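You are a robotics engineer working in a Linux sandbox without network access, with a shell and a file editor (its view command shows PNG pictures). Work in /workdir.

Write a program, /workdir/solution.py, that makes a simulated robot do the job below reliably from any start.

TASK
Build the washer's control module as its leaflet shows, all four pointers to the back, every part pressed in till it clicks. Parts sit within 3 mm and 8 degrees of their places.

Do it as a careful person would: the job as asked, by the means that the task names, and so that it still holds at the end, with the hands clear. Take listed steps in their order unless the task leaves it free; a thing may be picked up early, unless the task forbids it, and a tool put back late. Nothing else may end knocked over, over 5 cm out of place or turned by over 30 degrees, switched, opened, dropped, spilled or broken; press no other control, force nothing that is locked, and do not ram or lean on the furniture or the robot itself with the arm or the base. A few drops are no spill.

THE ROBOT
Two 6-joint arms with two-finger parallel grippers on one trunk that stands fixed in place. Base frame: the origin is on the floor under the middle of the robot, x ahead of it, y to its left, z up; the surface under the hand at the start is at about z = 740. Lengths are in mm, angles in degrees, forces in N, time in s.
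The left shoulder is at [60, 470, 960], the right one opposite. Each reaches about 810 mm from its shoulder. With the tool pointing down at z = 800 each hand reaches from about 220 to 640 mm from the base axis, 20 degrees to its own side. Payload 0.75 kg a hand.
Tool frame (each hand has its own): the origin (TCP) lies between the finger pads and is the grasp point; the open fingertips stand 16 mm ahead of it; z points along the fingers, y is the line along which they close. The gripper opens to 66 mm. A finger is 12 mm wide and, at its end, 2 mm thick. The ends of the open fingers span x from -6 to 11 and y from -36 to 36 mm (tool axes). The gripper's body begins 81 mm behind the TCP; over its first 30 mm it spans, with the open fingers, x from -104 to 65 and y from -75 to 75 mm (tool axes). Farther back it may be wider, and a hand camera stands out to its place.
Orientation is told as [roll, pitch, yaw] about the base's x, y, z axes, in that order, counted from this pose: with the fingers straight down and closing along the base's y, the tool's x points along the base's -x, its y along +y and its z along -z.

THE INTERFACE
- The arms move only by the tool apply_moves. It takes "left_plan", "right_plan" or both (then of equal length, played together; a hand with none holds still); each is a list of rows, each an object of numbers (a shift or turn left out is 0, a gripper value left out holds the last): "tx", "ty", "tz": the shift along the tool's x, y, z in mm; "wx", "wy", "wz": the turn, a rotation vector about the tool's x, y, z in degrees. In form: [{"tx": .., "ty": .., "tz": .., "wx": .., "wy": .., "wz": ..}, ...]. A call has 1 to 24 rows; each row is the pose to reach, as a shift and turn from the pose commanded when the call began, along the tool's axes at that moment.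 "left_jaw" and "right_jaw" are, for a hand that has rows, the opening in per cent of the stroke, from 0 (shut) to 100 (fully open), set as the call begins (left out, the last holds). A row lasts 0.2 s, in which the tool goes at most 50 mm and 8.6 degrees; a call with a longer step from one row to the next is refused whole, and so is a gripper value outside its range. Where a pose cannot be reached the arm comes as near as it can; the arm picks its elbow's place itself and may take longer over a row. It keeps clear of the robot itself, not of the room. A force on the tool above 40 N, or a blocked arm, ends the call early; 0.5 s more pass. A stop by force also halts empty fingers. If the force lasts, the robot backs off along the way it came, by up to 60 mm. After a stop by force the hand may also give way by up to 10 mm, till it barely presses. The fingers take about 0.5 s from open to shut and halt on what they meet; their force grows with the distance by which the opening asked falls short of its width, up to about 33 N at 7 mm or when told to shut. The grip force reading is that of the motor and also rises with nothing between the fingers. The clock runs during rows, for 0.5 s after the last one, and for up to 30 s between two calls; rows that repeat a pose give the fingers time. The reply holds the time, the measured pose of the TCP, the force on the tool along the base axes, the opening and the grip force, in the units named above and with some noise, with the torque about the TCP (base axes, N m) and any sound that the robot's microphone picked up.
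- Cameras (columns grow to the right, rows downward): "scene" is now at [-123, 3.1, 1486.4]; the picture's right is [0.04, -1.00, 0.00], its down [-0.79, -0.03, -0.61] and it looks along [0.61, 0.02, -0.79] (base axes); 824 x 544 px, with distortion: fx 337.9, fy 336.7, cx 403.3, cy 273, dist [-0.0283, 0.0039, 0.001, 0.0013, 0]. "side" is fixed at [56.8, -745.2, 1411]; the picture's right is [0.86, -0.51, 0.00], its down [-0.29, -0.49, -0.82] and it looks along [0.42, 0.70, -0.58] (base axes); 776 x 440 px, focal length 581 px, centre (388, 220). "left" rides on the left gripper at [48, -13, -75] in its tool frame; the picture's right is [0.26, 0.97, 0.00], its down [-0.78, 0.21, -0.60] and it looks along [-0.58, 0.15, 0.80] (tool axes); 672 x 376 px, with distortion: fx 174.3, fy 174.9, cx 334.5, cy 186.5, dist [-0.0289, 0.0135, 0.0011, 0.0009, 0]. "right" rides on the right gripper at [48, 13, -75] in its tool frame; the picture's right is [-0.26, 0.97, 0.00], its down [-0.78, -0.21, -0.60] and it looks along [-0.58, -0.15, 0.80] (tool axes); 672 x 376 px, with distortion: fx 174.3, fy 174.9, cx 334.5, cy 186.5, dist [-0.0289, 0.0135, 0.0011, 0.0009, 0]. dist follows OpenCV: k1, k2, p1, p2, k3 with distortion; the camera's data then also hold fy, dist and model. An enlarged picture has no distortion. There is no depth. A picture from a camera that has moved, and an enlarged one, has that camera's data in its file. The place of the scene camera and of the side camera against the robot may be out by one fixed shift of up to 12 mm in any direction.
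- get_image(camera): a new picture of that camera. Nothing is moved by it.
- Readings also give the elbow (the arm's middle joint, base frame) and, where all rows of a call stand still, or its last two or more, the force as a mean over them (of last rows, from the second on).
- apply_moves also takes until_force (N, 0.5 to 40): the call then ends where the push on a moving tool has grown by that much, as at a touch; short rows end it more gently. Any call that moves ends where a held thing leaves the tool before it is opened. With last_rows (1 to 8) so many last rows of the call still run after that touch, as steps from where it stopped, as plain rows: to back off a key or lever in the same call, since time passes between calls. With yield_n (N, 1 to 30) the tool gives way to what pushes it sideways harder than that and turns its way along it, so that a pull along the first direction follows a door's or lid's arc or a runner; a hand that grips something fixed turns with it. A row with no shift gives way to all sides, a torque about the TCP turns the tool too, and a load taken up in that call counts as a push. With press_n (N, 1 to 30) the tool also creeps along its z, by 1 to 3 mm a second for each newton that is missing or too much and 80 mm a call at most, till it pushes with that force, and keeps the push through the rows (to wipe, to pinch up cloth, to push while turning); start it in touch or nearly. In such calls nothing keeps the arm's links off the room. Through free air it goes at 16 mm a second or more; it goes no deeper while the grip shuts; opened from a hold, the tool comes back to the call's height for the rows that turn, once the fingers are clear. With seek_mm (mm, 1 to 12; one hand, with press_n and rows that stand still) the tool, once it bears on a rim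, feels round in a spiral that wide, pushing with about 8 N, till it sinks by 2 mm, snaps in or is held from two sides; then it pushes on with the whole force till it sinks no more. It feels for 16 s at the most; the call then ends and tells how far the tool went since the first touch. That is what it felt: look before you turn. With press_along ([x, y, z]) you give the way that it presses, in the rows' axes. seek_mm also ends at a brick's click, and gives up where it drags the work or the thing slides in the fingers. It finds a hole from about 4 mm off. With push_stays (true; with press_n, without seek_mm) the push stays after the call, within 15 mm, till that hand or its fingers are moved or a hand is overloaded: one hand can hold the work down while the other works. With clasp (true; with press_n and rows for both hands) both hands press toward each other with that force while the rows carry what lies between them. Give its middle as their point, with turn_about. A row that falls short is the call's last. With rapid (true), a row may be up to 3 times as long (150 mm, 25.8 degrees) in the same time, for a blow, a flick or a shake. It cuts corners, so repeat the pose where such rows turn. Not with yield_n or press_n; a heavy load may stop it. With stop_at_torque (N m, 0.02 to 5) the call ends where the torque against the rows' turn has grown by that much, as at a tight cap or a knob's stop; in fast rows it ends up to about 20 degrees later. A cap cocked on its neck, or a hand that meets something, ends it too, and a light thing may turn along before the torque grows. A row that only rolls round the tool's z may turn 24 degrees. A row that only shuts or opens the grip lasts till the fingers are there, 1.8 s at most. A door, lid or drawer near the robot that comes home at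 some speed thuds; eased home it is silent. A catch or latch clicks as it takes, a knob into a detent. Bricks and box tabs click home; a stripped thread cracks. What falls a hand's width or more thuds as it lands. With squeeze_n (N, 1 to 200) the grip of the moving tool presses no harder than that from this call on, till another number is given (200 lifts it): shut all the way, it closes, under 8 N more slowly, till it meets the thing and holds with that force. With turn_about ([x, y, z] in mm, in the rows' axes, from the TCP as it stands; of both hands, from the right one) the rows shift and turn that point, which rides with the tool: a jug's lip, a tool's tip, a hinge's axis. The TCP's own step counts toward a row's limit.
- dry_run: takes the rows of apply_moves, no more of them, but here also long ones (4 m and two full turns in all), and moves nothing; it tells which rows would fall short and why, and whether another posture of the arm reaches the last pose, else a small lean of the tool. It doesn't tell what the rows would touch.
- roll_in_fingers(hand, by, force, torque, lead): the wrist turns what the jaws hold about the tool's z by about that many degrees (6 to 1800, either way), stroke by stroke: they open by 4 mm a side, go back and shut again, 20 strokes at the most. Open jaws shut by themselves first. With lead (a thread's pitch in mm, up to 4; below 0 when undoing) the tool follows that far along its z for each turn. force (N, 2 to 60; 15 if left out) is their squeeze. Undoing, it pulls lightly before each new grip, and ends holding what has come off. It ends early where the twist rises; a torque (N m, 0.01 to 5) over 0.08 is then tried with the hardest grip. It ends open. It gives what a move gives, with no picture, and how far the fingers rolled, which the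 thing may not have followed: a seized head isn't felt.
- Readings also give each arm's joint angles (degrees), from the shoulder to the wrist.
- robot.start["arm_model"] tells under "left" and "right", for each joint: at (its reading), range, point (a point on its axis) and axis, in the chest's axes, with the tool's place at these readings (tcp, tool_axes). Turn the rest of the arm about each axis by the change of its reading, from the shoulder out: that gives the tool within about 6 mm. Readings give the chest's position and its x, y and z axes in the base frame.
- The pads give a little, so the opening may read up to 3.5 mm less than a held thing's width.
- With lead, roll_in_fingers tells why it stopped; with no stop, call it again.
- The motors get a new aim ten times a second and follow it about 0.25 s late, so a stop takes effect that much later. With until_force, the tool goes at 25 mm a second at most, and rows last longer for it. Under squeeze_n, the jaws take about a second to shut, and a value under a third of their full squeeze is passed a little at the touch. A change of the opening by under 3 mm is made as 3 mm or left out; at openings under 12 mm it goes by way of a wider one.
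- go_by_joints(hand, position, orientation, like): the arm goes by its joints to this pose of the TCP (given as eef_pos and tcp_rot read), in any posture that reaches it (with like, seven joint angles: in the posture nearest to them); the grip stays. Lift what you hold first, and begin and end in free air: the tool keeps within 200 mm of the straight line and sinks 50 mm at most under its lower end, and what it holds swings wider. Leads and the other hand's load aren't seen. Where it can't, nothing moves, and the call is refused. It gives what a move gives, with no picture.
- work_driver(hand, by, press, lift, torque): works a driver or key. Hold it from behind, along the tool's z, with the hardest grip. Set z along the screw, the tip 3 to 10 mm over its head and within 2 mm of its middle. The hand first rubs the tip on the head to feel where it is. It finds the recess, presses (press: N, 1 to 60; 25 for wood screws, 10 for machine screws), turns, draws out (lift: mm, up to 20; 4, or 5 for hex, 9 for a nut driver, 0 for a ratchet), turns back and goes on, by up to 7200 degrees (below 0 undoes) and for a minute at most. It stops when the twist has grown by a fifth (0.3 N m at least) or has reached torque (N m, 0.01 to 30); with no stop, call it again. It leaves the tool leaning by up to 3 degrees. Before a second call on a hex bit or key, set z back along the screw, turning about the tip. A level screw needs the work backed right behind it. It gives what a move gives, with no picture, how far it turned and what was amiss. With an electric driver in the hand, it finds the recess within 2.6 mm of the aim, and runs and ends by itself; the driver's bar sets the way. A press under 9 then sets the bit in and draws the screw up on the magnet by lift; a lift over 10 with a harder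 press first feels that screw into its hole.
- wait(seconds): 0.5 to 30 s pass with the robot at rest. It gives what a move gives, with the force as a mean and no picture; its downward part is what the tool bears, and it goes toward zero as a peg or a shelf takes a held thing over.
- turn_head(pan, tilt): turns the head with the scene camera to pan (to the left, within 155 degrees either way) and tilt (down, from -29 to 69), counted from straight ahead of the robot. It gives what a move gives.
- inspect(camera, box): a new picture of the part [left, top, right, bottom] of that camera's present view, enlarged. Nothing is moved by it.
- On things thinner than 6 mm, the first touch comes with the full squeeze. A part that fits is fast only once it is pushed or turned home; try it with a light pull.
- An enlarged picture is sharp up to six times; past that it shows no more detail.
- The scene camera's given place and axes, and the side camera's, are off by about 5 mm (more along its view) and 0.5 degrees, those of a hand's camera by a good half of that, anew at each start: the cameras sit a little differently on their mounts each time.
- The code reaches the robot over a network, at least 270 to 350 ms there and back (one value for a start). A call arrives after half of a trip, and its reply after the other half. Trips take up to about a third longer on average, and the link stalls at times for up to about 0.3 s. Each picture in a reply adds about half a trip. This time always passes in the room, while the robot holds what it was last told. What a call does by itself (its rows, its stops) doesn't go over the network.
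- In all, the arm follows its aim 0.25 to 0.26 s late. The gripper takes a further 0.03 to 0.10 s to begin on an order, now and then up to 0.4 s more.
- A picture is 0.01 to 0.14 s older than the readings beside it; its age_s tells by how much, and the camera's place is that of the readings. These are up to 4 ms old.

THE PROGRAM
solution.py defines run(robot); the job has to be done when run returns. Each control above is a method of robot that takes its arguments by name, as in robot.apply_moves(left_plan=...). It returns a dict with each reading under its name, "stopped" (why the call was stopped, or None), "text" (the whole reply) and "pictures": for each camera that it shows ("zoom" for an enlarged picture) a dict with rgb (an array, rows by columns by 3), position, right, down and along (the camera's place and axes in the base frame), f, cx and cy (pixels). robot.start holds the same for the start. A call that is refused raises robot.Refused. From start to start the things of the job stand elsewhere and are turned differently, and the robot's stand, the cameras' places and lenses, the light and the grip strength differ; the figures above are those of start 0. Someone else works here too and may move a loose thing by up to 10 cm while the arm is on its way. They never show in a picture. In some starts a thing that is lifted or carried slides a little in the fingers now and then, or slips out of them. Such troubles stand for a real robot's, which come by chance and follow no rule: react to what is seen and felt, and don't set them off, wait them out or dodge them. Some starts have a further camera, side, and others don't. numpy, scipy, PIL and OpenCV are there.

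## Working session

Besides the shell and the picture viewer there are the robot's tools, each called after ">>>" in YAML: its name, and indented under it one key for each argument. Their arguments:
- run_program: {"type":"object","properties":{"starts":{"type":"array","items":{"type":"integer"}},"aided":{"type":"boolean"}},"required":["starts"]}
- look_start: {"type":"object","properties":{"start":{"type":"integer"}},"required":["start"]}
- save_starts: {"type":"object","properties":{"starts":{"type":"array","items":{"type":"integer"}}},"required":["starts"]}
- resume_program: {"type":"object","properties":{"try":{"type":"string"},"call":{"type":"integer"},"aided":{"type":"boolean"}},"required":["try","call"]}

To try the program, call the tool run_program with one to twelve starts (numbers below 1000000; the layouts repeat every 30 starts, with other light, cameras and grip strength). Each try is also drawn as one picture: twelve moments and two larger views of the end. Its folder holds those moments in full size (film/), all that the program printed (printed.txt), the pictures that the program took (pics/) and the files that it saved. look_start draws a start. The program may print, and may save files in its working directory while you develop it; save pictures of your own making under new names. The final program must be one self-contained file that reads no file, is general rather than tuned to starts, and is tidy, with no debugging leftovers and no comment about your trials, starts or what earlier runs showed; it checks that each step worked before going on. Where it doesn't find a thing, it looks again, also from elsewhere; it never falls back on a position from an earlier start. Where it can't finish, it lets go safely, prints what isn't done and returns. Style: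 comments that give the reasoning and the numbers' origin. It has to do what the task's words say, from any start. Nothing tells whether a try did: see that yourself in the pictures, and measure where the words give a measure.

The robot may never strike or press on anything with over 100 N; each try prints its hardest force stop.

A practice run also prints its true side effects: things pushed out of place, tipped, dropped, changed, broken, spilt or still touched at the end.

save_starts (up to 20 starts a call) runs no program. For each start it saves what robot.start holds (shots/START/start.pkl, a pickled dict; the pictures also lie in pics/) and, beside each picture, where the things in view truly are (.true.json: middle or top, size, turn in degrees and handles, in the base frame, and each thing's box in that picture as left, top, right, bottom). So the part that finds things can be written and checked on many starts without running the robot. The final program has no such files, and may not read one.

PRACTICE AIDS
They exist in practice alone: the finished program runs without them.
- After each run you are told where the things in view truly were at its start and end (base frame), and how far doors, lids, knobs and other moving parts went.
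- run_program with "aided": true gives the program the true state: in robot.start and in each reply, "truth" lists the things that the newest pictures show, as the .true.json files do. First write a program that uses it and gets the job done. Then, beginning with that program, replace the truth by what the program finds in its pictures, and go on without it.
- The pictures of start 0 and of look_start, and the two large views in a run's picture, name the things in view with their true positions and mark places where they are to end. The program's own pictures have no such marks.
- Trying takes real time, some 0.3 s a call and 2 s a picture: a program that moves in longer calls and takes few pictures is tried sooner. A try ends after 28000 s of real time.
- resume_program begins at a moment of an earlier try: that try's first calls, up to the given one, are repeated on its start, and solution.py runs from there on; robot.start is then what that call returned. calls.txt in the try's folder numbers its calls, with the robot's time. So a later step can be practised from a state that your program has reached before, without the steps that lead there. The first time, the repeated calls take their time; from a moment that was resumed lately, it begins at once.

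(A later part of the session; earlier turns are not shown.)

```bash
cd /workdir; cat src/e_arm.py; cat src/h_plan.py
```

```text
# ---------------------------------------------------------------------------------------------
# The arms: kinematics, what their readings are out by, and moves that allow for their friction.
# ---------------------------------------------------------------------------------------------

class Trouble(Exception):
    """A step did not go as planned; the job looks again and goes on from what it sees."""


# Link lengths and joint ranges as robot.start["arm_model"] gives them. The ranges keep a margin of
# 6 degrees, but for the shoulder's forward end, which is needed for the farthest parts.
UPPER_ARM, ELBOW_OFFSET, FOREARM, HAND = 300.0, 59.55, 300.0, 200.0
JOINT_LOW = np.array([-169, -98, 8, -169, -99, -169.0])
JOINT_HIGH = np.array([169, 69, 172, 169, 120, 169.0])
LINK_TO_TOOL = np.array([[0, 0, 1.0], [0, 1, 0], [-1, 0, 0]])
HAND_BULK = np.array([corner for box in HAND_BOXES + (((-25, -25, -230), (25, 25, -170)),)
                      for corner in itertools.product(*zip(*box))], float)
JOINT_GIVE = np.array([0.3, 0.2, 0.2, 0.5, 0.25, 0.5])  # degrees per N m, measured by pressing
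STROKE = 66.0
ROW_STEP, ROW_TURN = 46.0, 8.0  # a little under what one row may do


def about(axis, angles):
    """Rotation matrices about the x, y or z axis, for an array of angles."""
    c, s = np.cos(np.radians(angles)), np.sin(np.radians(angles))
    R = np.zeros(np.shape(angles) + (3, 3))
    i, j = (axis + 1) % 3, (axis + 2) % 3
    R[..., axis, axis], R[..., i, i], R[..., j, j], R[..., j, i], R[..., i, j] = 1, c, c, s, -s
    return R


def between(A, B, count):
    """Poses on the straight way from A to B, B included."""
    way = turn_of(inverse(A) @ B)
    return [pose(A[:3, :3] @ rot(way * k / count), A[:3, 3] + (B[:3, 3] - A[:3, 3]) * k / count)
            for k in range(1, count + 1)]


def rows_needed(A, B, step=ROW_STEP, turn=ROW_TURN):
    length, angle = distance(A, B)
    return int(max(length / step, angle / turn)) + 1


class Arm:
    """One arm. Joint angles and poses are the true ones unless they are called read or aimed."""

    def __init__(self, robot, name):
        self.robot, self.name, self.side = robot, name, (1 if name == "right" else -1)
        model = robot.start["arm_model"][name]
        self.shoulder = np.array(robot.start["chest position"]).round() + model["point"][1]
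        self.offsets = np.zeros(6)  # true less read joint angles
        self.base = np.eye(4)       # the arm's true stand against its given one
        self.mount = np.eye(4)      # the camera's true place against its given one, in tool axes
        self.picture = robot.start["pictures"][name]
        self.clicks = 0             # how often something was heard to snap in
        self.take(robot.start)
        self.camera = inverse(self.given_pose(self.read)) @ View(self.picture).T
        self.aim = self.given_pose(self.read)
        self.white = np.full(3, 200.0)  # how white looks to its camera
        self.learnt = np.zeros((2, 6))  # what the lag is out by, turning backward and forward
        self.load = 0.0                 # the weight in the fingers, in N
        self.limit = np.inf             # the x that the hand's body stays before as it travels

    # Kinematics

    def forward(self, q):
        return self.base @ self.given_pose(q)

    def joints(self, T):
        return self.given_joints(inverse(self.base) @ T)

    def given_pose(self, q):
        """The tool's pose as the robot reckons it."""
        q, s = np.asarray(q, float), self.side
        R = about(2, s * q[0]) @ about(1, q[1])
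        place = self.shoulder + R @ (ELBOW_OFFSET, 0, UPPER_ARM)
        R = R @ about(1, q[2] - 90)
        place = place + R[:, 0] * FOREARM
        R = R @ about(0, s * q[3]) @ about(1, q[4]) @ about(0, s * q[5])
        return pose(R @ LINK_TO_TOOL, place + R[:, 0] * HAND)

    def given_joints(self, T):
        """The joint angles of one pose or many, elbow up and wrist bent down; NaN out of reach."""
        wrist = T[..., :3, 3] - HAND * T[..., :3, 2] - self.shoulder
        waist = np.degrees(np.arctan2(wrist[..., 1], wrist[..., 0]))
        upper, skew = np.hypot(UPPER_ARM, ELBOW_OFFSET), np.degrees(np.arctan2(ELBOW_OFFSET,
                                                                              UPPER_ARM))
        cosine = ((wrist ** 2).sum(-1) - upper ** 2 - FOREARM ** 2) / (2 * upper * FOREARM)
        bend = np.arccos(np.where(np.abs(cosine) < 1, cosine, np.nan))
        lean = np.degrees(np.arctan2(np.hypot(wrist[..., 0], wrist[..., 1]), wrist[..., 2])
                          - np.arctan2(FOREARM * np.sin(bend), upper + FOREARM * np.cos(bend)))
        forearm = about(2, waist) @ about(1, lean + np.degrees(bend) - 90)
        M = np.swapaxes(forearm, -1, -2) @ T[..., :3, :3] @ LINK_TO_TOOL.T
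        return np.stack([self.side * waist, lean - skew, np.degrees(bend) + skew,
                         self.side * np.degrees(np.arctan2(M[..., 1, 0], -M[..., 2, 0])),
                         np.degrees(np.arccos(M[..., 0, 0].clip(-1, 1))),
                         self.side * np.degrees(np.arctan2(M[..., 0, 1], M[..., 0, 2]))], -1)

    def strain(self, T, slack=0.0):
        """0 for an easy pose, more toward a straight elbow or wrist, infinite out of reach.

        A slack of 1 uses up some of the safety margins."""
        q = self.joints(T)
        read = q - self.offsets
        with np.errstate(invalid="ignore"):
            fits = ((read > JOINT_LOW - 2 * slack) & (read < JOINT_HIGH + 2 * slack)).all(-1)
            fits &= (q[..., 2] > 29 - 5 * slack) & (q[..., 4] > 12 - 3 * slack) \
                & (np.abs(q[..., 3]) < 115 + 15 * slack)
        # The robot keeps its hands off its own stand, which reaches to about x = 180 and z = 830,
        # and off the arm's foot.
        bulk = np.einsum("...ij,kj->...ki", T[..., :3, :3], HAND_BULK) + T[..., None, :3, 3]
        fits &= ~(((bulk[..., 0] < 200 - 7 * slack) & (bulk[..., 2] < 855 - 7 * slack))
                  | (np.linalg.norm((bulk - self.shoulder)[..., :2], axis=-1) < 130 - 7 * slack)
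                  ).any(-1)
        cost = ((48 - q[..., 2]).clip(0) / 14) ** 2 + ((30 - q[..., 4]).clip(0) / 14) ** 2 \
            + ((np.abs(q[..., 3]) - 70).clip(0) / 35) ** 2 + ((read[..., 1] - 62).clip(0) / 5) ** 2
        return np.where(fits, cost, np.inf)

    def jacobian(self, q):
        """The TCP's shift (mm) and turn (degrees) in base axes for a degree of each joint."""
        T = self.forward(q)
        moved = [self.forward(q + 0.01 * step) for step in np.eye(6)]
        return 100 * np.array([np.r_[M[:3, 3] - T[:3, 3], turn_of(M @ inverse(T))]
                               for M in moved]).T

    def torques(self, q):
        """Each joint's torque, in N m, that pushes the TCP down with 1 N."""
        return -self.jacobian(q)[2] * 180 / np.pi / 1000

    def lag(self, q, way):
        """Aim less reading of joints that turn backward (-1) or forward (1), or rest easy (0).

        Weight bends the joints, and friction gives each a play in which it sticks. For the shoulder
        both grow with the wrist's reach. The figures are fitted to aims and readings in free air."""
        lean, bend = np.radians(q[1:3])
        reach = (ELBOW_OFFSET * np.cos(lean) + UPPER_ARM * np.sin(lean)
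                 + FOREARM * np.sin(lean + bend)) / 1000
        middle = self.learnt.mean(0) + (0, -0.3 - 2.2 * reach, -0.45, 0, 0.1, 0)
        play = (self.learnt[1] - self.learnt[0]) / 2 \
            + (0.15, 0.4 + 1.5 * reach, 0.48, 0.13, 0.27, 0.13)
        sag = JOINT_GIVE * self.torques(q) * self.load if self.load else 0
        return middle + play * way - sag

    def aim_at(self, q, way=0.0):
        return self.given_pose(q - self.offsets + self.lag(q, way))

    # Readings

    def take(self, reply):
        self.reply = reply
        self.clicks += "snap" in reply.get("text", "")
        turn = Rotation.from_euler("xyz", reply[self.name + "_tcp_rot"], degrees=True).as_matrix()
        self.read = self.given_joints(pose(turn @ TOOL_DOWN, reply[self.name + "_eef_pos"]))
        if np.isnan(self.read).any():
            self.read = np.delete(reply[self.name + "_joint angles"], 2)
        self.opening = reply[self.name + "_opening"]
        self.force = np.array(reply[self.name + "_contact_force"], float)

    @property
    def q(self):
        return self.read + self.offsets

    @property
    def T(self):
        return self.forward(self.q)

    def look(self, point, size):
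        """An enlarged picture that spans size mm, top to bottom, around a point."""
        eye = self.eye(self.read)
        view = View(self.robot.inspect(camera=self.name, box=zoom_box(
            self.picture, apply(inverse(eye), point), size))["pictures"]["zoom"])
        # The picture's own pose is a millimetre off the readings, so these alone are used.
        view.read, view.opening, view.white = self.read, self.opening, self.white
        self.locate(view)
        return view

    def eye(self, read):
        return self.forward(read + self.offsets) @ self.mount @ self.camera

    def locate(self, view):
        """Gives a picture of this hand's camera its true pose, and the fingers that stand in it."""
        view.tool, view.T = self.forward(view.read + self.offsets), self.eye(view.read)
        view.covers = [(fingers_shape(view.opening), view.tool, 1.5)]

    # Moves

    def play(self, aims, opening=None):
        """Sends aimed poses as rows, in as few calls as may be. The opening is in mm."""
        if np.isnan(aims).any():
            raise Trouble(f"the {self.name} arm's way leads out of its reach")
        rows = []
        for before, aim in zip([self.aim, *aims], aims):
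            rows += between(before, aim, rows_needed(before, aim))
        while rows:
            back = inverse(self.aim)
            count = next((k for k, row in enumerate(rows[:24]) if
                          k and np.linalg.norm(turn_of(back @ row)) > 160), min(len(rows), 24))
            plan = {self.name + "_plan": [
                dict(zip(("tx", "ty", "tz", "wx", "wy", "wz"), motion_of(back @ row).tolist()))
                for row in rows[:count]]}
            if opening is not None:
                plan[self.name + "_jaw"] = float(np.clip(100 * opening / STROKE, 0, 100))
            self.take(self.robot.apply_moves(**plan))
            self.aim, rows = rows[count - 1], rows[count:]
            if self.reply["stopped"]:
                self.aim = self.aim_at(self.q)
                raise Trouble(f"the {self.name} arm was stopped: {self.reply['stopped']}")

    def follow(self, path, opening=None, learn=True):
        """Goes through a list of joint angles, and learns from where the arm comes to rest.

        The slack is taken up first, so that all joints start together. At the end the aim returns
        to the middle of the play: otherwise the joints would creep on."""
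        steps = np.diff([self.q, *path], axis=0)
        ways = (steps / 0.06).clip(-1, 1)
        aims = [self.aim_at(q, way) for q, way in zip([self.q, *path], [ways[0], *ways])]
        self.play(aims + aims[-1:] * 2 + [self.aim_at(path[-1])], opening)
        print("      follow", len(aims), (self.forward(path[-1]) - self.T)[:3, 3], path[-1] - self.q, ways[-1])  # DEV
        if distance(self.forward(path[-1]), self.T)[0] > 20:
            raise Trouble(f"the {self.name} arm fell short")
        if learn and not self.load:
            miss = (path[-1] - self.q).clip(-0.5, 0.5)
            self.learnt += 0.1 * miss * [steps[-1] < -0.3, steps[-1] > 0.3]

    def line(self, start, end, step=40.0):
        """The joint angles along the straight way between two poses."""
        return list(self.joints(np.array(between(start, end, rows_needed(start, end, step, 7.0)))))

    def glide(self, *poses, step=40.0, opening=None, learn=True):
        """Goes straight from pose to pose, by at most step mm in a row."""
        self.follow([q for A, B in zip([self.T, *poses], poses) for q in self.line(A, B, step)],
                    opening, learn)

    def settle(self, T, point=TIP, tolerance=(0.7, 0.7, 0.9), tries=6):
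        """Corrects until a point that rides with the tool is where the pose T has it.

        Each move errs by some tenths of a millimetre, so this may take a few."""
        extra = np.zeros(6)
        for attempt in range(tries + 1):
            miss = apply(T, point) - apply(self.T, point)
            print("      settle", miss, round(distance(T, self.T)[1], 2))  # DEV
            close = np.linalg.norm(miss / tolerance) < 1 and distance(T, self.T)[1] < 1.0
            if close or attempt == tries:
                return close
            # Keep the small turn that the tool has: then fewer joints have to reverse.
            turned = self.T if distance(T, self.T)[1] < 0.6 else T
            goal = self.joints(shift(apply(T, point) - apply(turned, point)) @ turned)
            way = ((goal - self.q) / 0.06).clip(-1, 1)
            self.play([self.aim_at(goal + extra, way)] * 3 + [self.aim_at(goal + extra)])
            extra = 0.7 * extra + 0.3 * (goal - self.q).clip(-0.4, 0.4)

    def cleared(self, T, height):
        """A pose raised until the whole hand is above a height, and drawn back from the limit."""
        bulk = apply(T, HAND_BULK)
        lowest = min(bulk[:, 2].min(), apply(T, TIP)[2])
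        return shift(min(self.limit - bulk[:, 0].max(), 0), 0, max(height - lowest, 0)) @ T

    def travel(self, T, height, opening=None):
        """Goes up until the hand is above a height, over to a pose, and down to it."""
        here = self.T
        start, end = self.cleared(here, height), self.cleared(T, height)
        first, last = self.joints(start), self.joints(end)
        if np.isnan(first + last).any():
            raise Trouble(f"the {self.name} arm cannot rise far enough")
        path = self.line(here, start) if distance(here, start)[0] > 1 else []
        # Between the two, the joints turn evenly and the hand is raised where that makes it dip.
        count = max(rows_needed(start, end, 38.0, 7.0), int(np.abs(last - first).max() / 9) + 1)
        for k in range(1, count + 1):
            q = first + (last - first) * k / count
            raised = self.joints(self.cleared(self.forward(q), height))
            path.append(raised if np.abs(raised - q).max() < 30 else q)
        if distance(end, T)[0] > 1:
            path += self.line(end, T, 25.0)
        self.follow(path, opening)

    def jump(self, T):
        """Goes to a pose in free air by the robot's own means, which makes the aim known again."""
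        angles = Rotation.from_matrix(T[:3, :3] @ TOOL_DOWN).as_euler("xyz", degrees=True)
        self.take(self.robot.go_by_joints(hand=self.name, position=T[:3, 3].tolist(),
                                          orientation=angles.tolist(),
                                          like=np.insert(self.given_joints(T), 2, 0).tolist()))
        self.aim = T

    def pushing(self, q, force, aside=(0.0, 0.0)):
< truncated lines 284-333 >
...ES == 0)[::7]]
FINGERS = HAND_SIDES != 0


Move = collections.namedtuple("Move", "cost arm grasp width target")


class Room:
    """A relief with safety margins: small for the fingers, larger for the hand's body."""

    def __init__(self, bench, relief):
        self.relief, self.shunned = relief, bench.shunned
        self.tight, self.easy, self.body = (relief.grown(margin) for margin in (1, 2, 7))
        self.body.z[np.arange(Relief.SIZE[0]) + Relief.ORIGIN[0] > bench.limit] = 2000


class Grasps:
    """Ways to hold a thing: the tool's poses in its axes, the widths, and how poor each hold is.

    Plans are made with full margins. A grasp never comes out quite as planned, so one that has been
    decided on is judged with a slack of 1, which uses up some of them."""

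    def __init__(self, poses, widths, costs, slack=0):
        self.poses, self.widths, self.costs = (np.array(a, float) for a in (poses, widths, costs))
        self.slack = slack

    def only(self, index):
        return Grasps(self.poses[index], self.widths[index], self.costs[index])

    def points(self, tools, index, air, which=np.s_[:]):
        """The hand's points at some of the grasps, with air beside each finger."""
        spread = (self.widths[index, None] / 2 + air) * HAND_SIDES[which]
        return HAND_POINTS[which] @ np.swapaxes(tools[index, :3, :3], 1, 2) \
            + tools[index, None, :3, 3] + spread[..., None] * tools[index, None, :3, 1]

    def crowding(self, T, room, wanted=True):
        """What each grasp on the thing at pose T costs for lack of room; infinite if it hits."""
        tools, slack = T @ self.poses, self.slack
        lean = np.degrees(np.arccos(-tools[:, 2, 2].clip(-1, 1)))
        costs = np.full(len(tools), np.inf)
        live = np.flatnonzero((lean < 58 + 10 * slack) & (np.abs(tools[:, 2, 1]) < 0.6) & wanted)
        live = live[room.relief.gap(self.points(tools, live, NARROW, KEY_POINTS)) > -slack]
        tight = (room.relief if slack else room.tight).gap(self.points(tools, live, NARROW, FINGERS))
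        easy = room.easy.gap(self.points(tools, live, WIDE, FINGERS))
        body = room.body.gap(self.points(tools, live, 0, ~FINGERS))
        cost = 0.4 * (3 - easy).clip(0, 4) + 1.0 * (2 - tight).clip(0, 2) \
            + 0.25 * (12 - body).clip(0) + 3 * (1 + tools[live, 2, 2]) \
            + 0.15 * (lean[live] - 48).clip(0, 10)
        costs[live] = np.where((tight > 0.4 - slack) & (body > 3 - 3 * slack), cost, np.inf)
        return costs

    def prices(self, arms, T, room):
        """What it costs each arm to use each grasp on the thing at pose T; infinite if it can't."""
        tools = T @ self.poses
        down = np.flatnonzero(tools[:, 2, 2] < -0.35)
        costs = np.full((len(arms), len(tools)), np.inf)
        for row, arm in zip(costs, arms):
            row[down] = sum(arm.strain(shift(0, 0, z) @ tools[down], self.slack) / 2 for z in (0, 70))
            for tool in (tool for who, tool in room.shunned if who is arm):
                # What has failed is likely to fail again within 15 mm and 22 degrees.
                row += 4 * ((np.linalg.norm(tools[:, :3, 3] - tool[:3, 3], axis=1) < 15)
                            & (np.einsum("kij,ij->k", tools[:, :3, :3], tool[:3, :3]) > 2.85))
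        return costs + self.crowding(T, room, np.isfinite(costs).any(0))

    def cheapest(self, arms, prices, target=None):
        a, k = np.unravel_index((prices + self.costs).argmin(), prices.shape)
        return Move(prices[a, k] + self.costs[k], arms[a], self.poses[k], self.widths[k], target)


def feasible(arm, grasp, width, T, room):
    """Whether a grasp that has been decided on can be used on the thing at pose T."""
    return np.isfinite(Grasps([grasp], [width], [0], 1).prices([arm], T, room)).all()


def side_grasps(kind, middle, size):
    """The fingers touch with their last few millimetres, so these must lie well on the faces."""
    edge, pad = np.linspace(-0.5, 0.5, 9) * TIP_WIDTH, np.arange(12)
    leans = np.r_[np.arange(0, 60, 7.5), np.arange(60, 180, 45 if kind.round else 15)] \
        if kind.name in KINDS else np.arange(0, 56, 5)
    for azimuth in range(0, 180, 20 if kind.round else 90):
        length, width = size[:2] if azimuth < 90 else size[1::-1]
        back = 0 if kind.round else np.clip(length / 2 - 3.5, 0, 3)
        ups = np.unique(np.round(np.linspace(0, 1, 3) * max(size[2] / 2 - 3.5, 0)))
        for lean, u, z in itertools.product(np.union1d(leans, -leans), {-back, 0, back}, ups):
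            c, s = np.cos(np.radians(lean)), np.sin(np.radians(lean))
            if u * s > 0.3 * back:  # off the middle only toward the hand
                continue
            z = z if abs(lean) <= 90 else -z
            inset = np.minimum(length / 2 - np.abs(u + edge * c), size[2] / 2 - np.abs(z + edge * s))
            held = np.mean((inset / 3.5).clip(0, 1))
            # The deeper the fingers go, the more of their pads bears on the faces.
            deep = np.mean((np.abs(u - pad * s) < length / 2) & (np.abs(z + pad * c) < size[2] / 2))
            tip = middle + about(2, azimuth) @ (u, 0, z)
            # A board that is held far from its middle droops; a clip's plate is thin.
            cost = 5 * (1 - held) + 1.5 * (1 - deep) + np.linalg.norm(middle[:2]) / 25 \
                + 4 * (kind.name == "clip" and middle[2] < 3)
            for roll in (0, 180) if held > 0.55 and deep > 0.28 else ():
                yield tool_pose(tip, azimuth, lean, roll), width, cost


def rough_grasps(part):
    """Grasps about a part's middle at any yaw, whatever faces or corners the pads then meet. They
    will do to fetch a part that lies too far out, or too awkwardly, for a clean one."""
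    points, found = apply(part.T, part.kind.shape.corners) - part.middle, []
    low, high = points[:, 2].min(), points[:, 2].max()
    for azimuth, lean, roll, z in itertools.product(
            range(0, 360, 6), range(0, 57, 4), (0, 180), (low + 5.5, (low + high) / 2, high - 3.5)):
        closing = about(2, azimuth) @ EY
        span = points @ closing
        tip = part.middle + closing * (span.max() + span.min()) / 2 + EZ * z
        found.append((inverse(part.T) @ tool_pose(tip, azimuth, lean, roll), np.ptp(span),
                      np.ptp(span) / 4 + max(z, 0) / 2))
    return Grasps(*zip(*found))


@functools.lru_cache(None)
def grasps_of(kind):
    every = Grasps(*zip(*(grasp for handle in kind.handles for grasp in side_grasps(kind, *handle))))
    near = FINGERS & (HAND_POINTS[:, 2] > -10)
    index = np.arange(len(every.poses))
    for air in (1.0, WIDE):  # the fingers must miss the rest of the thing
        index = index[~np.concatenate(
            [kind.shape.holds(every.points(every.poses, chunk, air, near), 0.8).any(1)
             for chunk in np.array_split(index, len(index) // 200 + 1)])]
    return every.only(index)


@functools.lru_cache(None)
def punches_of(kind):
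    """Ways to press on a thing's top with the ends of both fingers."""
    middle, size = kind.handles[0]
    opening, found = np.clip(min(size[:2]) - 7, 0, 14), []
    for azimuth, lean, roll in itertools.product(range(0, 360, 15), range(0, 45, 4), (0, 180)):
        # A leaning hand bears on the low corners of its fingers; they go over the middle.
        low = TIP_WIDTH / 2 * (lean > 0) * about(2, azimuth) @ about(1, -lean) @ EX
        found.append((tool_pose(middle + EZ * size[2] / 2 + low, azimuth, lean, roll),
                      opening - 2 * NARROW, (lean / 10) ** 2))
    return Grasps(*zip(*found))


class Target:
    """A pose to bring a part to. Into a seat or a nest of a holder it has to be threaded."""

    def __init__(self, T, holder=None, seat=None):
        self.T, self.holder, self.seat = T, holder, seat

    def turned(self, turn):
        return Target(self.T @ turn, self.holder, self.holder and self.seat @ turn)


class Stations:
    """The poses on a grid over the mat, and in the nests, in which a kind of part can wait."""

    def __init__(self, kind, arms, bench):
        self.targets, self.extra, self.arms, self.tray = [], [], arms, bench.tray
        self.floor = Room(bench, Relief(bench.level))
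        spots = apply(bench.tray, [(x, y, 0) for x in range(-195, 80, 38)
                                   for y in range(-315, 316, 45)])
        spots = spots[bench.clearance(spots) > 18]
        self.groups = []  # the stations of a group differ in nothing but place and yaw
        for k, rest in enumerate(kind.rests):
            if rest[2, 2] > -0.5 or kind.name == "clip":  # only a clip needs to stand on its head
                poses = [kind.resting(k, yaw, x, y, bench.level)
                         for x, y, _ in spots for yaw in range(0, 360, 45)]
                self.groups.append(np.arange(len(poses)) + len(self.targets))
                self.targets += map(Target, poses)
                # A knob may roll, and a clip rocks on the end of its plate.
                self.extra += [6 if k and (kind.round or kind.name == "clip") else 0] * len(poses)
        self.flat = len(self.targets)
        for (top, pitch), turn in itertools.product(NESTS, kind.turns):
            if kind.pins and kind.pitch <= pitch < kind.pitch + 3:
                seat = shift(top) @ turn
                self.groups.append(np.array([len(self.targets)]))
                self.targets.append(Target(bench.tray @ seat, bench.stand, seat))
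                self.extra.append(3)
        self.poses = np.array([target.T for target in self.targets]).reshape(-1, 4, 4)
        self.table = self.prices(grasps_of(kind))

    def prices(self, grasps):
        """As Grasps.prices for every station, but as if nothing stood near."""
        table = np.full((len(self.targets), len(self.arms), len(grasps.poses)), np.inf, np.float32)
        for group in self.groups:
            crowding = grasps.crowding(self.poses[group[0]], self.floor)
            for k in np.flatnonzero(np.isfinite(crowding)):
                tools = self.poses[group] @ grasps.poses[k]
                for a, arm in enumerate(self.arms):
                    near = np.linalg.norm(tools[:, :3, 3] - HAND * tools[:, :3, 2] - arm.shoulder,
                                          axis=1) < UPPER_ARM + FOREARM
                    table[group[near], a, k] = arm.strain(tools[near], grasps.slack) + crowding[k]
        return table


class Route:
    """The cheapest ways for a part to one of some goals, directly or by way of stations."""

    def __init__(self, job, part, goals, reserved=None):
        """reserved is a relief of what has to stay free. With it the first move is to a station."""
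        self.job, self.part, self.goals, self.reserved = job, part, goals, reserved
        self.arms, self.grasps = job.arms, grasps_of(part.kind)
        self.room = Room(job.bench, job.bench.relief(part))
        self.ends = self.at_goals(self.grasps)
        self.stations = None

    def at_goals(self, grasps):
        return np.array([grasps.prices(self.arms, goal.T, self.room) for goal in self.goals])

    def open_stations(self):
        self.stations = stations = self.job.stations(self.part.kind)
        self.table = stations.table.copy()
        bench, kind = self.job.bench, self.part.kind
        spots = stations.poses[:, :3, :3] @ kind.middle + stations.poses[:, :3, 3]
        relief = self.room.relief if self.reserved is None \
            else Relief(np.maximum(self.room.relief.z, self.reserved.z))
        air = bench.clearance(spots, relief) - kind.radius
        # A nest is free if nothing stands higher than itself within the part's own width.
        air[stations.flat:] = 20 + bench.clearance(spots[stations.flat:], relief, 10.5) - kind.radius
        self.extra = np.where(air > 10, stations.extra + (30 - air).clip(0) / 10, np.inf)
        self.extra[stations.flat:][air[stations.flat:] < 20] = np.inf

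    def worth(self, finish, which=np.s_[:]):
        """What it costs to set the part down at stations, and to finish from there."""
        leave = (self.table[which] + np.float32(finish + self.grasps.costs)).min((-2, -1))
        if self.reserved is not None:  # out of the way matters even if no way onward is known yet
            leave = np.minimum(leave, 30)
        return np.float32(MOVE_COST + self.extra[which] + leave)

    def finish(self):
        """What it costs to finish with each arm and grasp, over two more stations at the most."""
        finish = self.ends.min(0)
        for _ in range(2):
            finish = np.minimum(finish, (self.table + self.worth(finish)[:, None, None]).min(0))
        return finish

    def best(self, hold=None):
        """The next move, or None. If the part is in a hand, the move goes on from that hold."""
        move = min((self.best_as(turn, hold) for turn in self.part.kind.turns),
                   key=lambda move: move.cost)
        return move if np.isfinite(move.cost) else None

    def best_as(self, turn, hold):
        """The best move if the part is taken to be turned about its Z, which makes no odds."""
        if hold is None:
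            grasps, ends = self.grasps, self.ends
            start = grasps.prices(self.arms, self.part.T @ turn, self.room)
        else:
            grasps = Grasps([turn @ hold.grasp], [hold.width], [0], 1)
            start = np.array([[0 if arm is hold.arm else np.inf] for arm in self.arms])
            ends = self.at_goals(grasps)
        doubtful = hold is not None and hold.doubtful  # such a hold only does to lay the part down
        direct = np.inf if doubtful or self.reserved is not None else 0
        move = min((grasps.cheapest(self.arms, start + end + direct, goal)
                    for end, goal in zip(ends, self.goals)), key=lambda move: move.cost)
        if move.cost > MOVE_COST + 2 + 5 * grasps.slack and np.isfinite(start).any() \
                and self.part.kind.name in KINDS:
            if self.stations is None:
                self.open_stations()
            first = self.table if hold is None else self.stations.prices(grasps)
            finish = self.finish()
            hopes = (start + grasps.costs + first).min((1, 2)) + self.worth(finish)
            hopes[self.stations.flat:] += np.inf if doubtful else 0
            # The table knows no neighbours, so the most hopeful stations are priced anew.
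            for t in np.argsort(hopes)[:30]:
                if not hopes[t] < move.cost - 0.7:
                    break
                target = self.stations.targets[t]
                self.table[t] = self.grasps.prices(self.arms, target.T, self.room)
                there = self.table[t] if hold is None \
                    else grasps.prices(self.arms, target.T, self.room)
                move = min(move, grasps.cheapest(self.arms, start + there + self.worth(finish, t),
                                                 target), key=lambda move: move.cost)
        return move._replace(grasp=turn @ move.grasp, target=move.target.turned(turn))
```

```bash
cd /workdir; sed -n 280,322p src/e_arm.py; sed -n 1,16p src/h_plan.py; grep -n "lookalikes" -A12 src/c_models.py | head -60
```

```text
                                          like=np.insert(self.given_joints(T), 2, 0).tolist()))
        self.aim = T

    def pushing(self, q, force, aside=(0.0, 0.0)):
        """The aim that pushes down with a force from the joint angles q, or from beside them.

        The joints give like springs, so each is aimed ahead by what its share of the force needs.
        Aiming the tool straight down instead would push sideways nearly as hard. Only the shoulder
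        has to overcome its friction; the other joints stay in the middle of their play."""
        step = np.linalg.solve(self.jacobian(q), np.r_[aside, 0, 0, 0, 0])
        way = (step / 0.06).clip(-1, 1)
        way[1] = 1
        return self.aim_at(q + step + JOINT_GIVE * self.torques(q) * force, way)

    def arc(self):
        """How the fingertips move, for each mm that they sink, if only the shoulder turns."""
        swing = self.jacobian(self.q)[:, 1]
        way = swing[:3] + np.cross(np.radians(swing[3:]), self.T[:3, :3] @ TIP)
        return way / -way[2], 1 / -way[2]

    def dip(self, depth):
        """Sinks by the shoulder alone. The other joints stay stuck, so that none of them errs."""
        alone = np.eye(6)[1]
        q, turn = self.q, alone * depth * self.arc()[1]
        self.play([self.aim_at(q + turn * share, alone) for share in (0, 0.5, 1, 1, 1)])

    def relax(self, opening=None, rows=2):
        """Rests where it is, pushing on nothing, and sets the opening meanwhile."""
        self.play([self.aim_at(self.q)] * rows, opening)


def zoom_box(picture, point, size):
    """The box in a camera's plain picture that spans size mm around a point in its axes."""
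    height, width = picture["rgb"].shape[:2]
    flat = point[:2] / max(point[2], 1.0)
    k1, k2 = picture["dist"][:2] if picture.get("dist") is not None else (0, 0)
    square = min(flat @ flat, 4.0)
    centre = flat * (1 + k1 * square + k2 * square ** 2) * picture["f"] \
        + (picture["cx"], picture["cy"])
    span = size * picture["f"] * np.linalg.norm(point) / max(point[2], 1.0) ** 2
    half = np.array([width, height]) / 2 * np.clip(span / height, 1 / 6, 0.9)
    centre = np.clip(centre, half, np.array([width, height]) - half)
    return np.r_[centre - half, centre + half].round().astype(int).tolist()


# ---------------------------------------------------------------------------------------------
# Planning: which arm takes a part how, and where it is set down on the way if one grasp won't do.
# Costs are in one unit throughout; a whole extra move costs MOVE_COST.
# ---------------------------------------------------------------------------------------------

MOVE_COST = 7.0
NARROW, WIDE = 1.6, 4.0  # the air beside each finger in a tight place, and where there is room
KEY_POINTS = np.r_[np.flatnonzero(HAND_POINTS[:, 2] == TIP[2])[::3],
                   np.flatnonzero(HAND_SIDES == 0)[::7]]
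FINGERS = HAND_SIDES != 0


Move = collections.namedtuple("Move", "cost arm grasp width target")

28:        self.lookalikes = [shift(middle) @ pose(R) @ shift(-middle) for R in (
29-            rot(EX * 90), rot(EX * 180), rot(EX * 270), rot(EY * 90), rot(EY * 270))
30-            if pins and np.abs(np.abs(R @ size) - size).max() < 2.5]
31-        # How it can rest on a flat top, by the axis that then points up; the usual way first.
32-        # A plug may also stay tilted, on the tip of one blade and the edge beside that.
33-        aslant = [unit((0, pins, (self.handles[0][1][1] - pitch - 0.5) / 2))] if pins else []
34-        self.rests, self.tilts = ([pose(Rotation.align_vectors([EZ], [up])[0].as_matrix())
35-                                   for up in axes] for axes in (ups, aslant))
36-
37-    def resting(self, rest, yaw, x, y, level):
38-        """Its pose with its middle over (x, y) when it rests on a level."""
39-        T = spin(yaw) @ self.rests[rest] @ shift(-self.middle)
40-        return shift(x, y, level - apply(T, self.shape.corners)[:, 2].min()) @ T
```

```bash
cd /workdir; cat src/f_bench.py
```

```text
# ---------------------------------------------------------------------------------------------
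# Finding the tray, and calibrating the arms on it.
# ---------------------------------------------------------------------------------------------

TABLE_HEIGHT = 740.0  # roughly, as the task gives it; the calibration measures the tray's own
SURVEYED = rectangle(-45, 0, 0, 470, 900)  # the tray and the table around it
STAGE = Shape().add(TRAY, np.eye(4))
for _name, _kind in CARRIERS.items():
    STAGE.add(_kind.shape, STAND_PLACES[_name])


def tool_pose(tip, azimuth=0.0, lean=0.0, roll=0.0):
    """The tool with its fingertips at a point, leaning from straight down toward an azimuth.

    At roll 0 the hand camera is on the low side of a leaning tool."""
    R = about(2, azimuth) @ about(1, -lean) @ TOOL_DOWN @ about(2, roll)
    return pose(R, np.asarray(tip, float) - R @ TIP)


def park_pose(arm):
    """Beside the tray, out of the scene camera's sight of it and out of the other arm's way."""
    return tool_pose(arm.shoulder + (270, -70 * arm.side, 30), -15 * arm.side)


def plain_pixels(picture, points):
    """Where points lie in a camera's plain picture, with its distortion."""
    axes = np.array([picture["right"], picture["down"], picture["along"]])
    seen = (np.asarray(points, float) - picture["position"]) @ axes.T
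    flat = seen[..., :2] / np.maximum(seen[..., 2:], 1.0)
    k1, k2 = picture["dist"][:2] if picture.get("dist") is not None else (0, 0)
    square = (flat ** 2).sum(-1, keepdims=True).clip(0, 4)
    return flat * (1 + k1 * square + k2 * square ** 2) * picture["f"] \
        + (picture["cx"], picture["cy"])


def mosaic(robot, picture, points):
    """One sharp view of the scene camera around some points, joined from enlarged pictures."""
    size = np.array(picture["rgb"].shape[1::-1])
    zoom = min(6.0, 2100 / picture["f"])  # about 0.45 mm to a pixel
    uv = plain_pixels(picture, points)
    low, high = uv.min(0).clip(0, size), uv.max(0).clip(0, size)
    tile = np.ceil(size / zoom)
    counts = np.ceil((high - low - 5) / (tile - 5)).clip(1).astype(int)
    starts = [np.linspace(low[k], high[k] - tile[k], counts[k]) if counts[k] > 1
              else np.array([(low[k] + high[k] - tile[k]) / 2]) for k in (0, 1)]
    tiles = []
    for corner in itertools.product(*starts):
        corner = np.clip(np.round(corner), 0, size - tile)
        box = np.r_[corner, corner + tile].astype(int).tolist()
        tiles.append(robot.inspect(camera="scene", box=box)["pictures"]["zoom"])
    f = tiles[0]["f"]
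    origins = np.array([-np.array([t["cx"], t["cy"]]) * f / t["f"] for t in tiles])
    centre = -origins.min(0).round()
    whole = tuple((origins.max(0) + centre + size).astype(int).tolist())
    rgb = np.zeros(whole[::-1] + (3,), np.uint8)
    for t, origin in zip(tiles, origins):
        M = np.c_[np.eye(2) * f / t["f"], origin + centre]
        cv2.warpAffine(np.ascontiguousarray(t["rgb"]), M, whole, rgb, cv2.INTER_LINEAR,
                       cv2.BORDER_TRANSPARENT)
    return View(dict(tiles[0], rgb=rgb, cx=centre[0], cy=centre[1]))


def find_mat(view):
    """The tray's rough pose: the large blue rectangle at the table's height, or None."""
    scale, origin = 4.0, np.array([100.0, -900.0])
    grid = np.stack(np.meshgrid(np.arange(250), np.arange(450), indexing="ij"), -1)
    level = TABLE_HEIGHT + MAT_HEIGHT
    uv = view.project(np.dstack([grid * scale + origin, np.full(grid.shape[:2], level)]))
    red, green, blue = np.moveaxis(view.colours(uv), -1, 0)
    for blueness in (1.25, 1.15, 1.35, 1.05):  # the light's colour varies; the wood is under 0.8
        mask = (blue > blueness * red) & (green > red) & view.inside(uv)
        mask = cv2.morphologyEx(mask.astype(np.uint8), cv2.MORPH_OPEN, np.ones((3, 3), np.uint8))
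        count, labels, stats, _ = cv2.connectedComponentsWithStats(mask)
        for label in 1 + np.flatnonzero(stats[1:, cv2.CC_STAT_AREA] > 3000):
            cells = np.argwhere(labels == label) * scale + origin
            middle, sides, angle = cv2.minAreaRect(cells.astype(np.float32))
            if np.abs(np.sort(sides) - (MAT_BACK - MAT_FRONT, 2 * MAT_SIDE)).max() < 50:
                yaw = (angle + (90 if sides[0] > sides[1] else 0) + 90) % 180 - 90
                return shift(*middle, level) @ spin(yaw) @ shift(-(MAT_BACK + MAT_FRONT) / 2)
    return None


def refit(views, shape, T, spread, covers=(), enough=0.88, hop=3.5):
    """Fits a shape, then hops aside: a fit may have settled on the next edge of several alike."""
    best = fit(views, shape, T, spread, covers, (10, 8, 6, 4, 3, 2, 1.5))
    for _ in range(3):
        if best[1] > enough:
            break
        hops = [fit(views, shape, best[0] @ shift(way * hop), spread, covers, (6, 4, 3, 2, 1.5), T)
                for way in (EX, -EX, EY, -EY, EZ, -EZ)]
        better = max(hops, key=lambda result: result[1])
        if better[1] < best[1] + 0.01:
            break
        best = better
    return best


def search(view, shape, T, reach, spread, covers=(), turns=(-4, -2, 0, 2, 4), depths=(0,)):
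    """Fits a shape whose pose may be out by reach pixels, and by some turns and depths."""
    sight = unit(T[:3, 3] - view.T[:3, 3])
    guesses = [shift(sight * depth) @ T @ spin(turn) for turn in turns for depth in depths]
    fits = [fit([view], shape, guess, spread, covers, (10, 8, 6, 4, 3, 2))
            for guess in [T] + [found for _, found in slide(view, shape, guesses, reach, covers, 4)[:3]]]
    return refit([view], shape, max(fits, key=lambda result: result[1])[0], spread, covers)


# Views for the calibration: a point of the tray (its y counts toward the arm's own side), and the
# tool's azimuth (counted inward), lean and roll. They span the postures that the job uses.
CALIBRATION_VIEWS = (((-20, 170), 20, 20, 0), ((-40, 170), 30, 0, 90), ((-70, 230), -60, 35, 0),
                     ((-70, 240), 110, 40, 0), ((-50, 90), 45, 40, 0), ((-10, 100), 0, 42, 180),
                     ((-30, 50), 80, 30, 180), ((-50, 220), 40, 5, -90))


def calibration_pose(arm, tray, height, target, azimuth, lean, roll):
    """A reachable pose whose camera looks past the fingers at the target, or as near as may be."""
    point = apply(tray, (target[0], -arm.side * target[1], 0))
    R = tool_pose((0, 0, 0), arm.side * azimuth, lean, arm.side * roll)[:3, :3]
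    for pull in np.arange(0, 300, 15.0):
        aim = point + pull * unit((arm.shoulder + (330, 150 * arm.side, 0) - point) * (1, 1, 0))
        for gap in np.arange(150, 400, 10.0):
            T = pose(R, aim - R @ (arm.camera[:3, 3] + gap * unit((-0.2, 0, 1))))
            if apply(T, hand_points(66))[:, 2].min() > height:
                break
        if arm.strain(T) < 3:
            return T, aim
    return None


def sighting(view, tray, found, doubt):
    """What a fit of the tray tells: the read joint angles, the camera's pose, and its weights."""
    seen = inverse(view.T) @ found
    carry = np.kron(np.eye(2), seen[:3, :3])  # from the tray's axes to the camera's
    carry[:3, 3:] = np.cross(seen[:3, 3], seen[:3, :3].T).T * np.pi / 180
    doubt = 4 * carry @ doubt @ carry.T + np.diag([0.3, 0.3, 0.3, 0.08, 0.08, 0.08]) ** 2
    return view.read, tray @ inverse(seen), np.linalg.inv(np.linalg.cholesky(doubt))


def solve_calibration(arm, sightings):
    """Finds the joints' offsets, the camera's mount and the stand that explain the sightings.

    Returns by how much each is missed, in mm and degrees."""
    # The task tells of 2 to 6 degrees at the hand, of some 3 mm and 0.3 degrees at its camera, and
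    # of up to 12 mm for the scene camera, by which the tray was placed.
    doubt = np.array([3, 3, 3, 3, 3, 3, 3, 3, 3, 0.4, 0.4, 0.4, 12, 12, 12, 0.3, 0.3])

    def misses(x):
        arm.offsets, arm.mount = x[:6], nudge(x[6:12])
        arm.base = shift(arm.shoulder) @ nudge(np.r_[x[12:], 0]) @ shift(-arm.shoulder)
        return np.array([motion_of(inverse(arm.eye(read)) @ eye) for read, eye, _ in sightings])

    def weighed(x):
        return np.r_[np.concatenate([s[2] @ miss for s, miss in zip(sightings, misses(x))]),
                     x / doubt]

    x = least_squares(weighed, np.zeros(17), x_scale=doubt, loss="soft_l1").x
    return misses(least_squares(weighed, x, x_scale=doubt, loss="cauchy", f_scale=2.0).x)


def calibrate(arm, tray, stage):
    """Shows the tray to the hand's camera from several sides, and fits the arm's errors to that."""
    views, sightings = [], []
    for target in CALIBRATION_VIEWS:
        rough = len(sightings) < 3  # until then the hand may be 30 mm from where it is read
        height = tray[2, 3] + (90 if rough else 60)
        found = calibration_pose(arm, tray, height, *target)
        if found is None:
            continue
        arm.travel(found[0], height + 10)
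        view = arm.look(found[1], 200)
        views.append(view)
        T, share, doubt = search(view, stage, tray, 120 if rough else 40, (10, 10, 10, 3, 3, 3),
                                 (), (-3, 0, 3), (-12, 0, 12) if rough else (0,))
        if share > 0.6:
            sightings.append(sighting(view, tray, T, doubt))
            solve_calibration(arm, sightings)
    # A fit may have gone astray while little was known; now each starts from what all agree on.
    for _ in range(2):
        sightings = []
        for view in views:
            arm.locate(view)
            T, share, doubt = fit([view], stage, tray, (4, 4, 4, 1, 1, 1))
            if share > 0.7:
                sightings.append(sighting(view, tray, T, doubt))
        if len(sightings) < 5:
            return False
        misses = solve_calibration(arm, sightings)
    arm.white = white_of(views, tray)
    print(arm.name, len(sightings), np.linalg.norm(misses[:, :3], axis=1).round(1))  # DEV
    return np.median(np.linalg.norm(misses[:, :3], axis=1)) < 1.5
```

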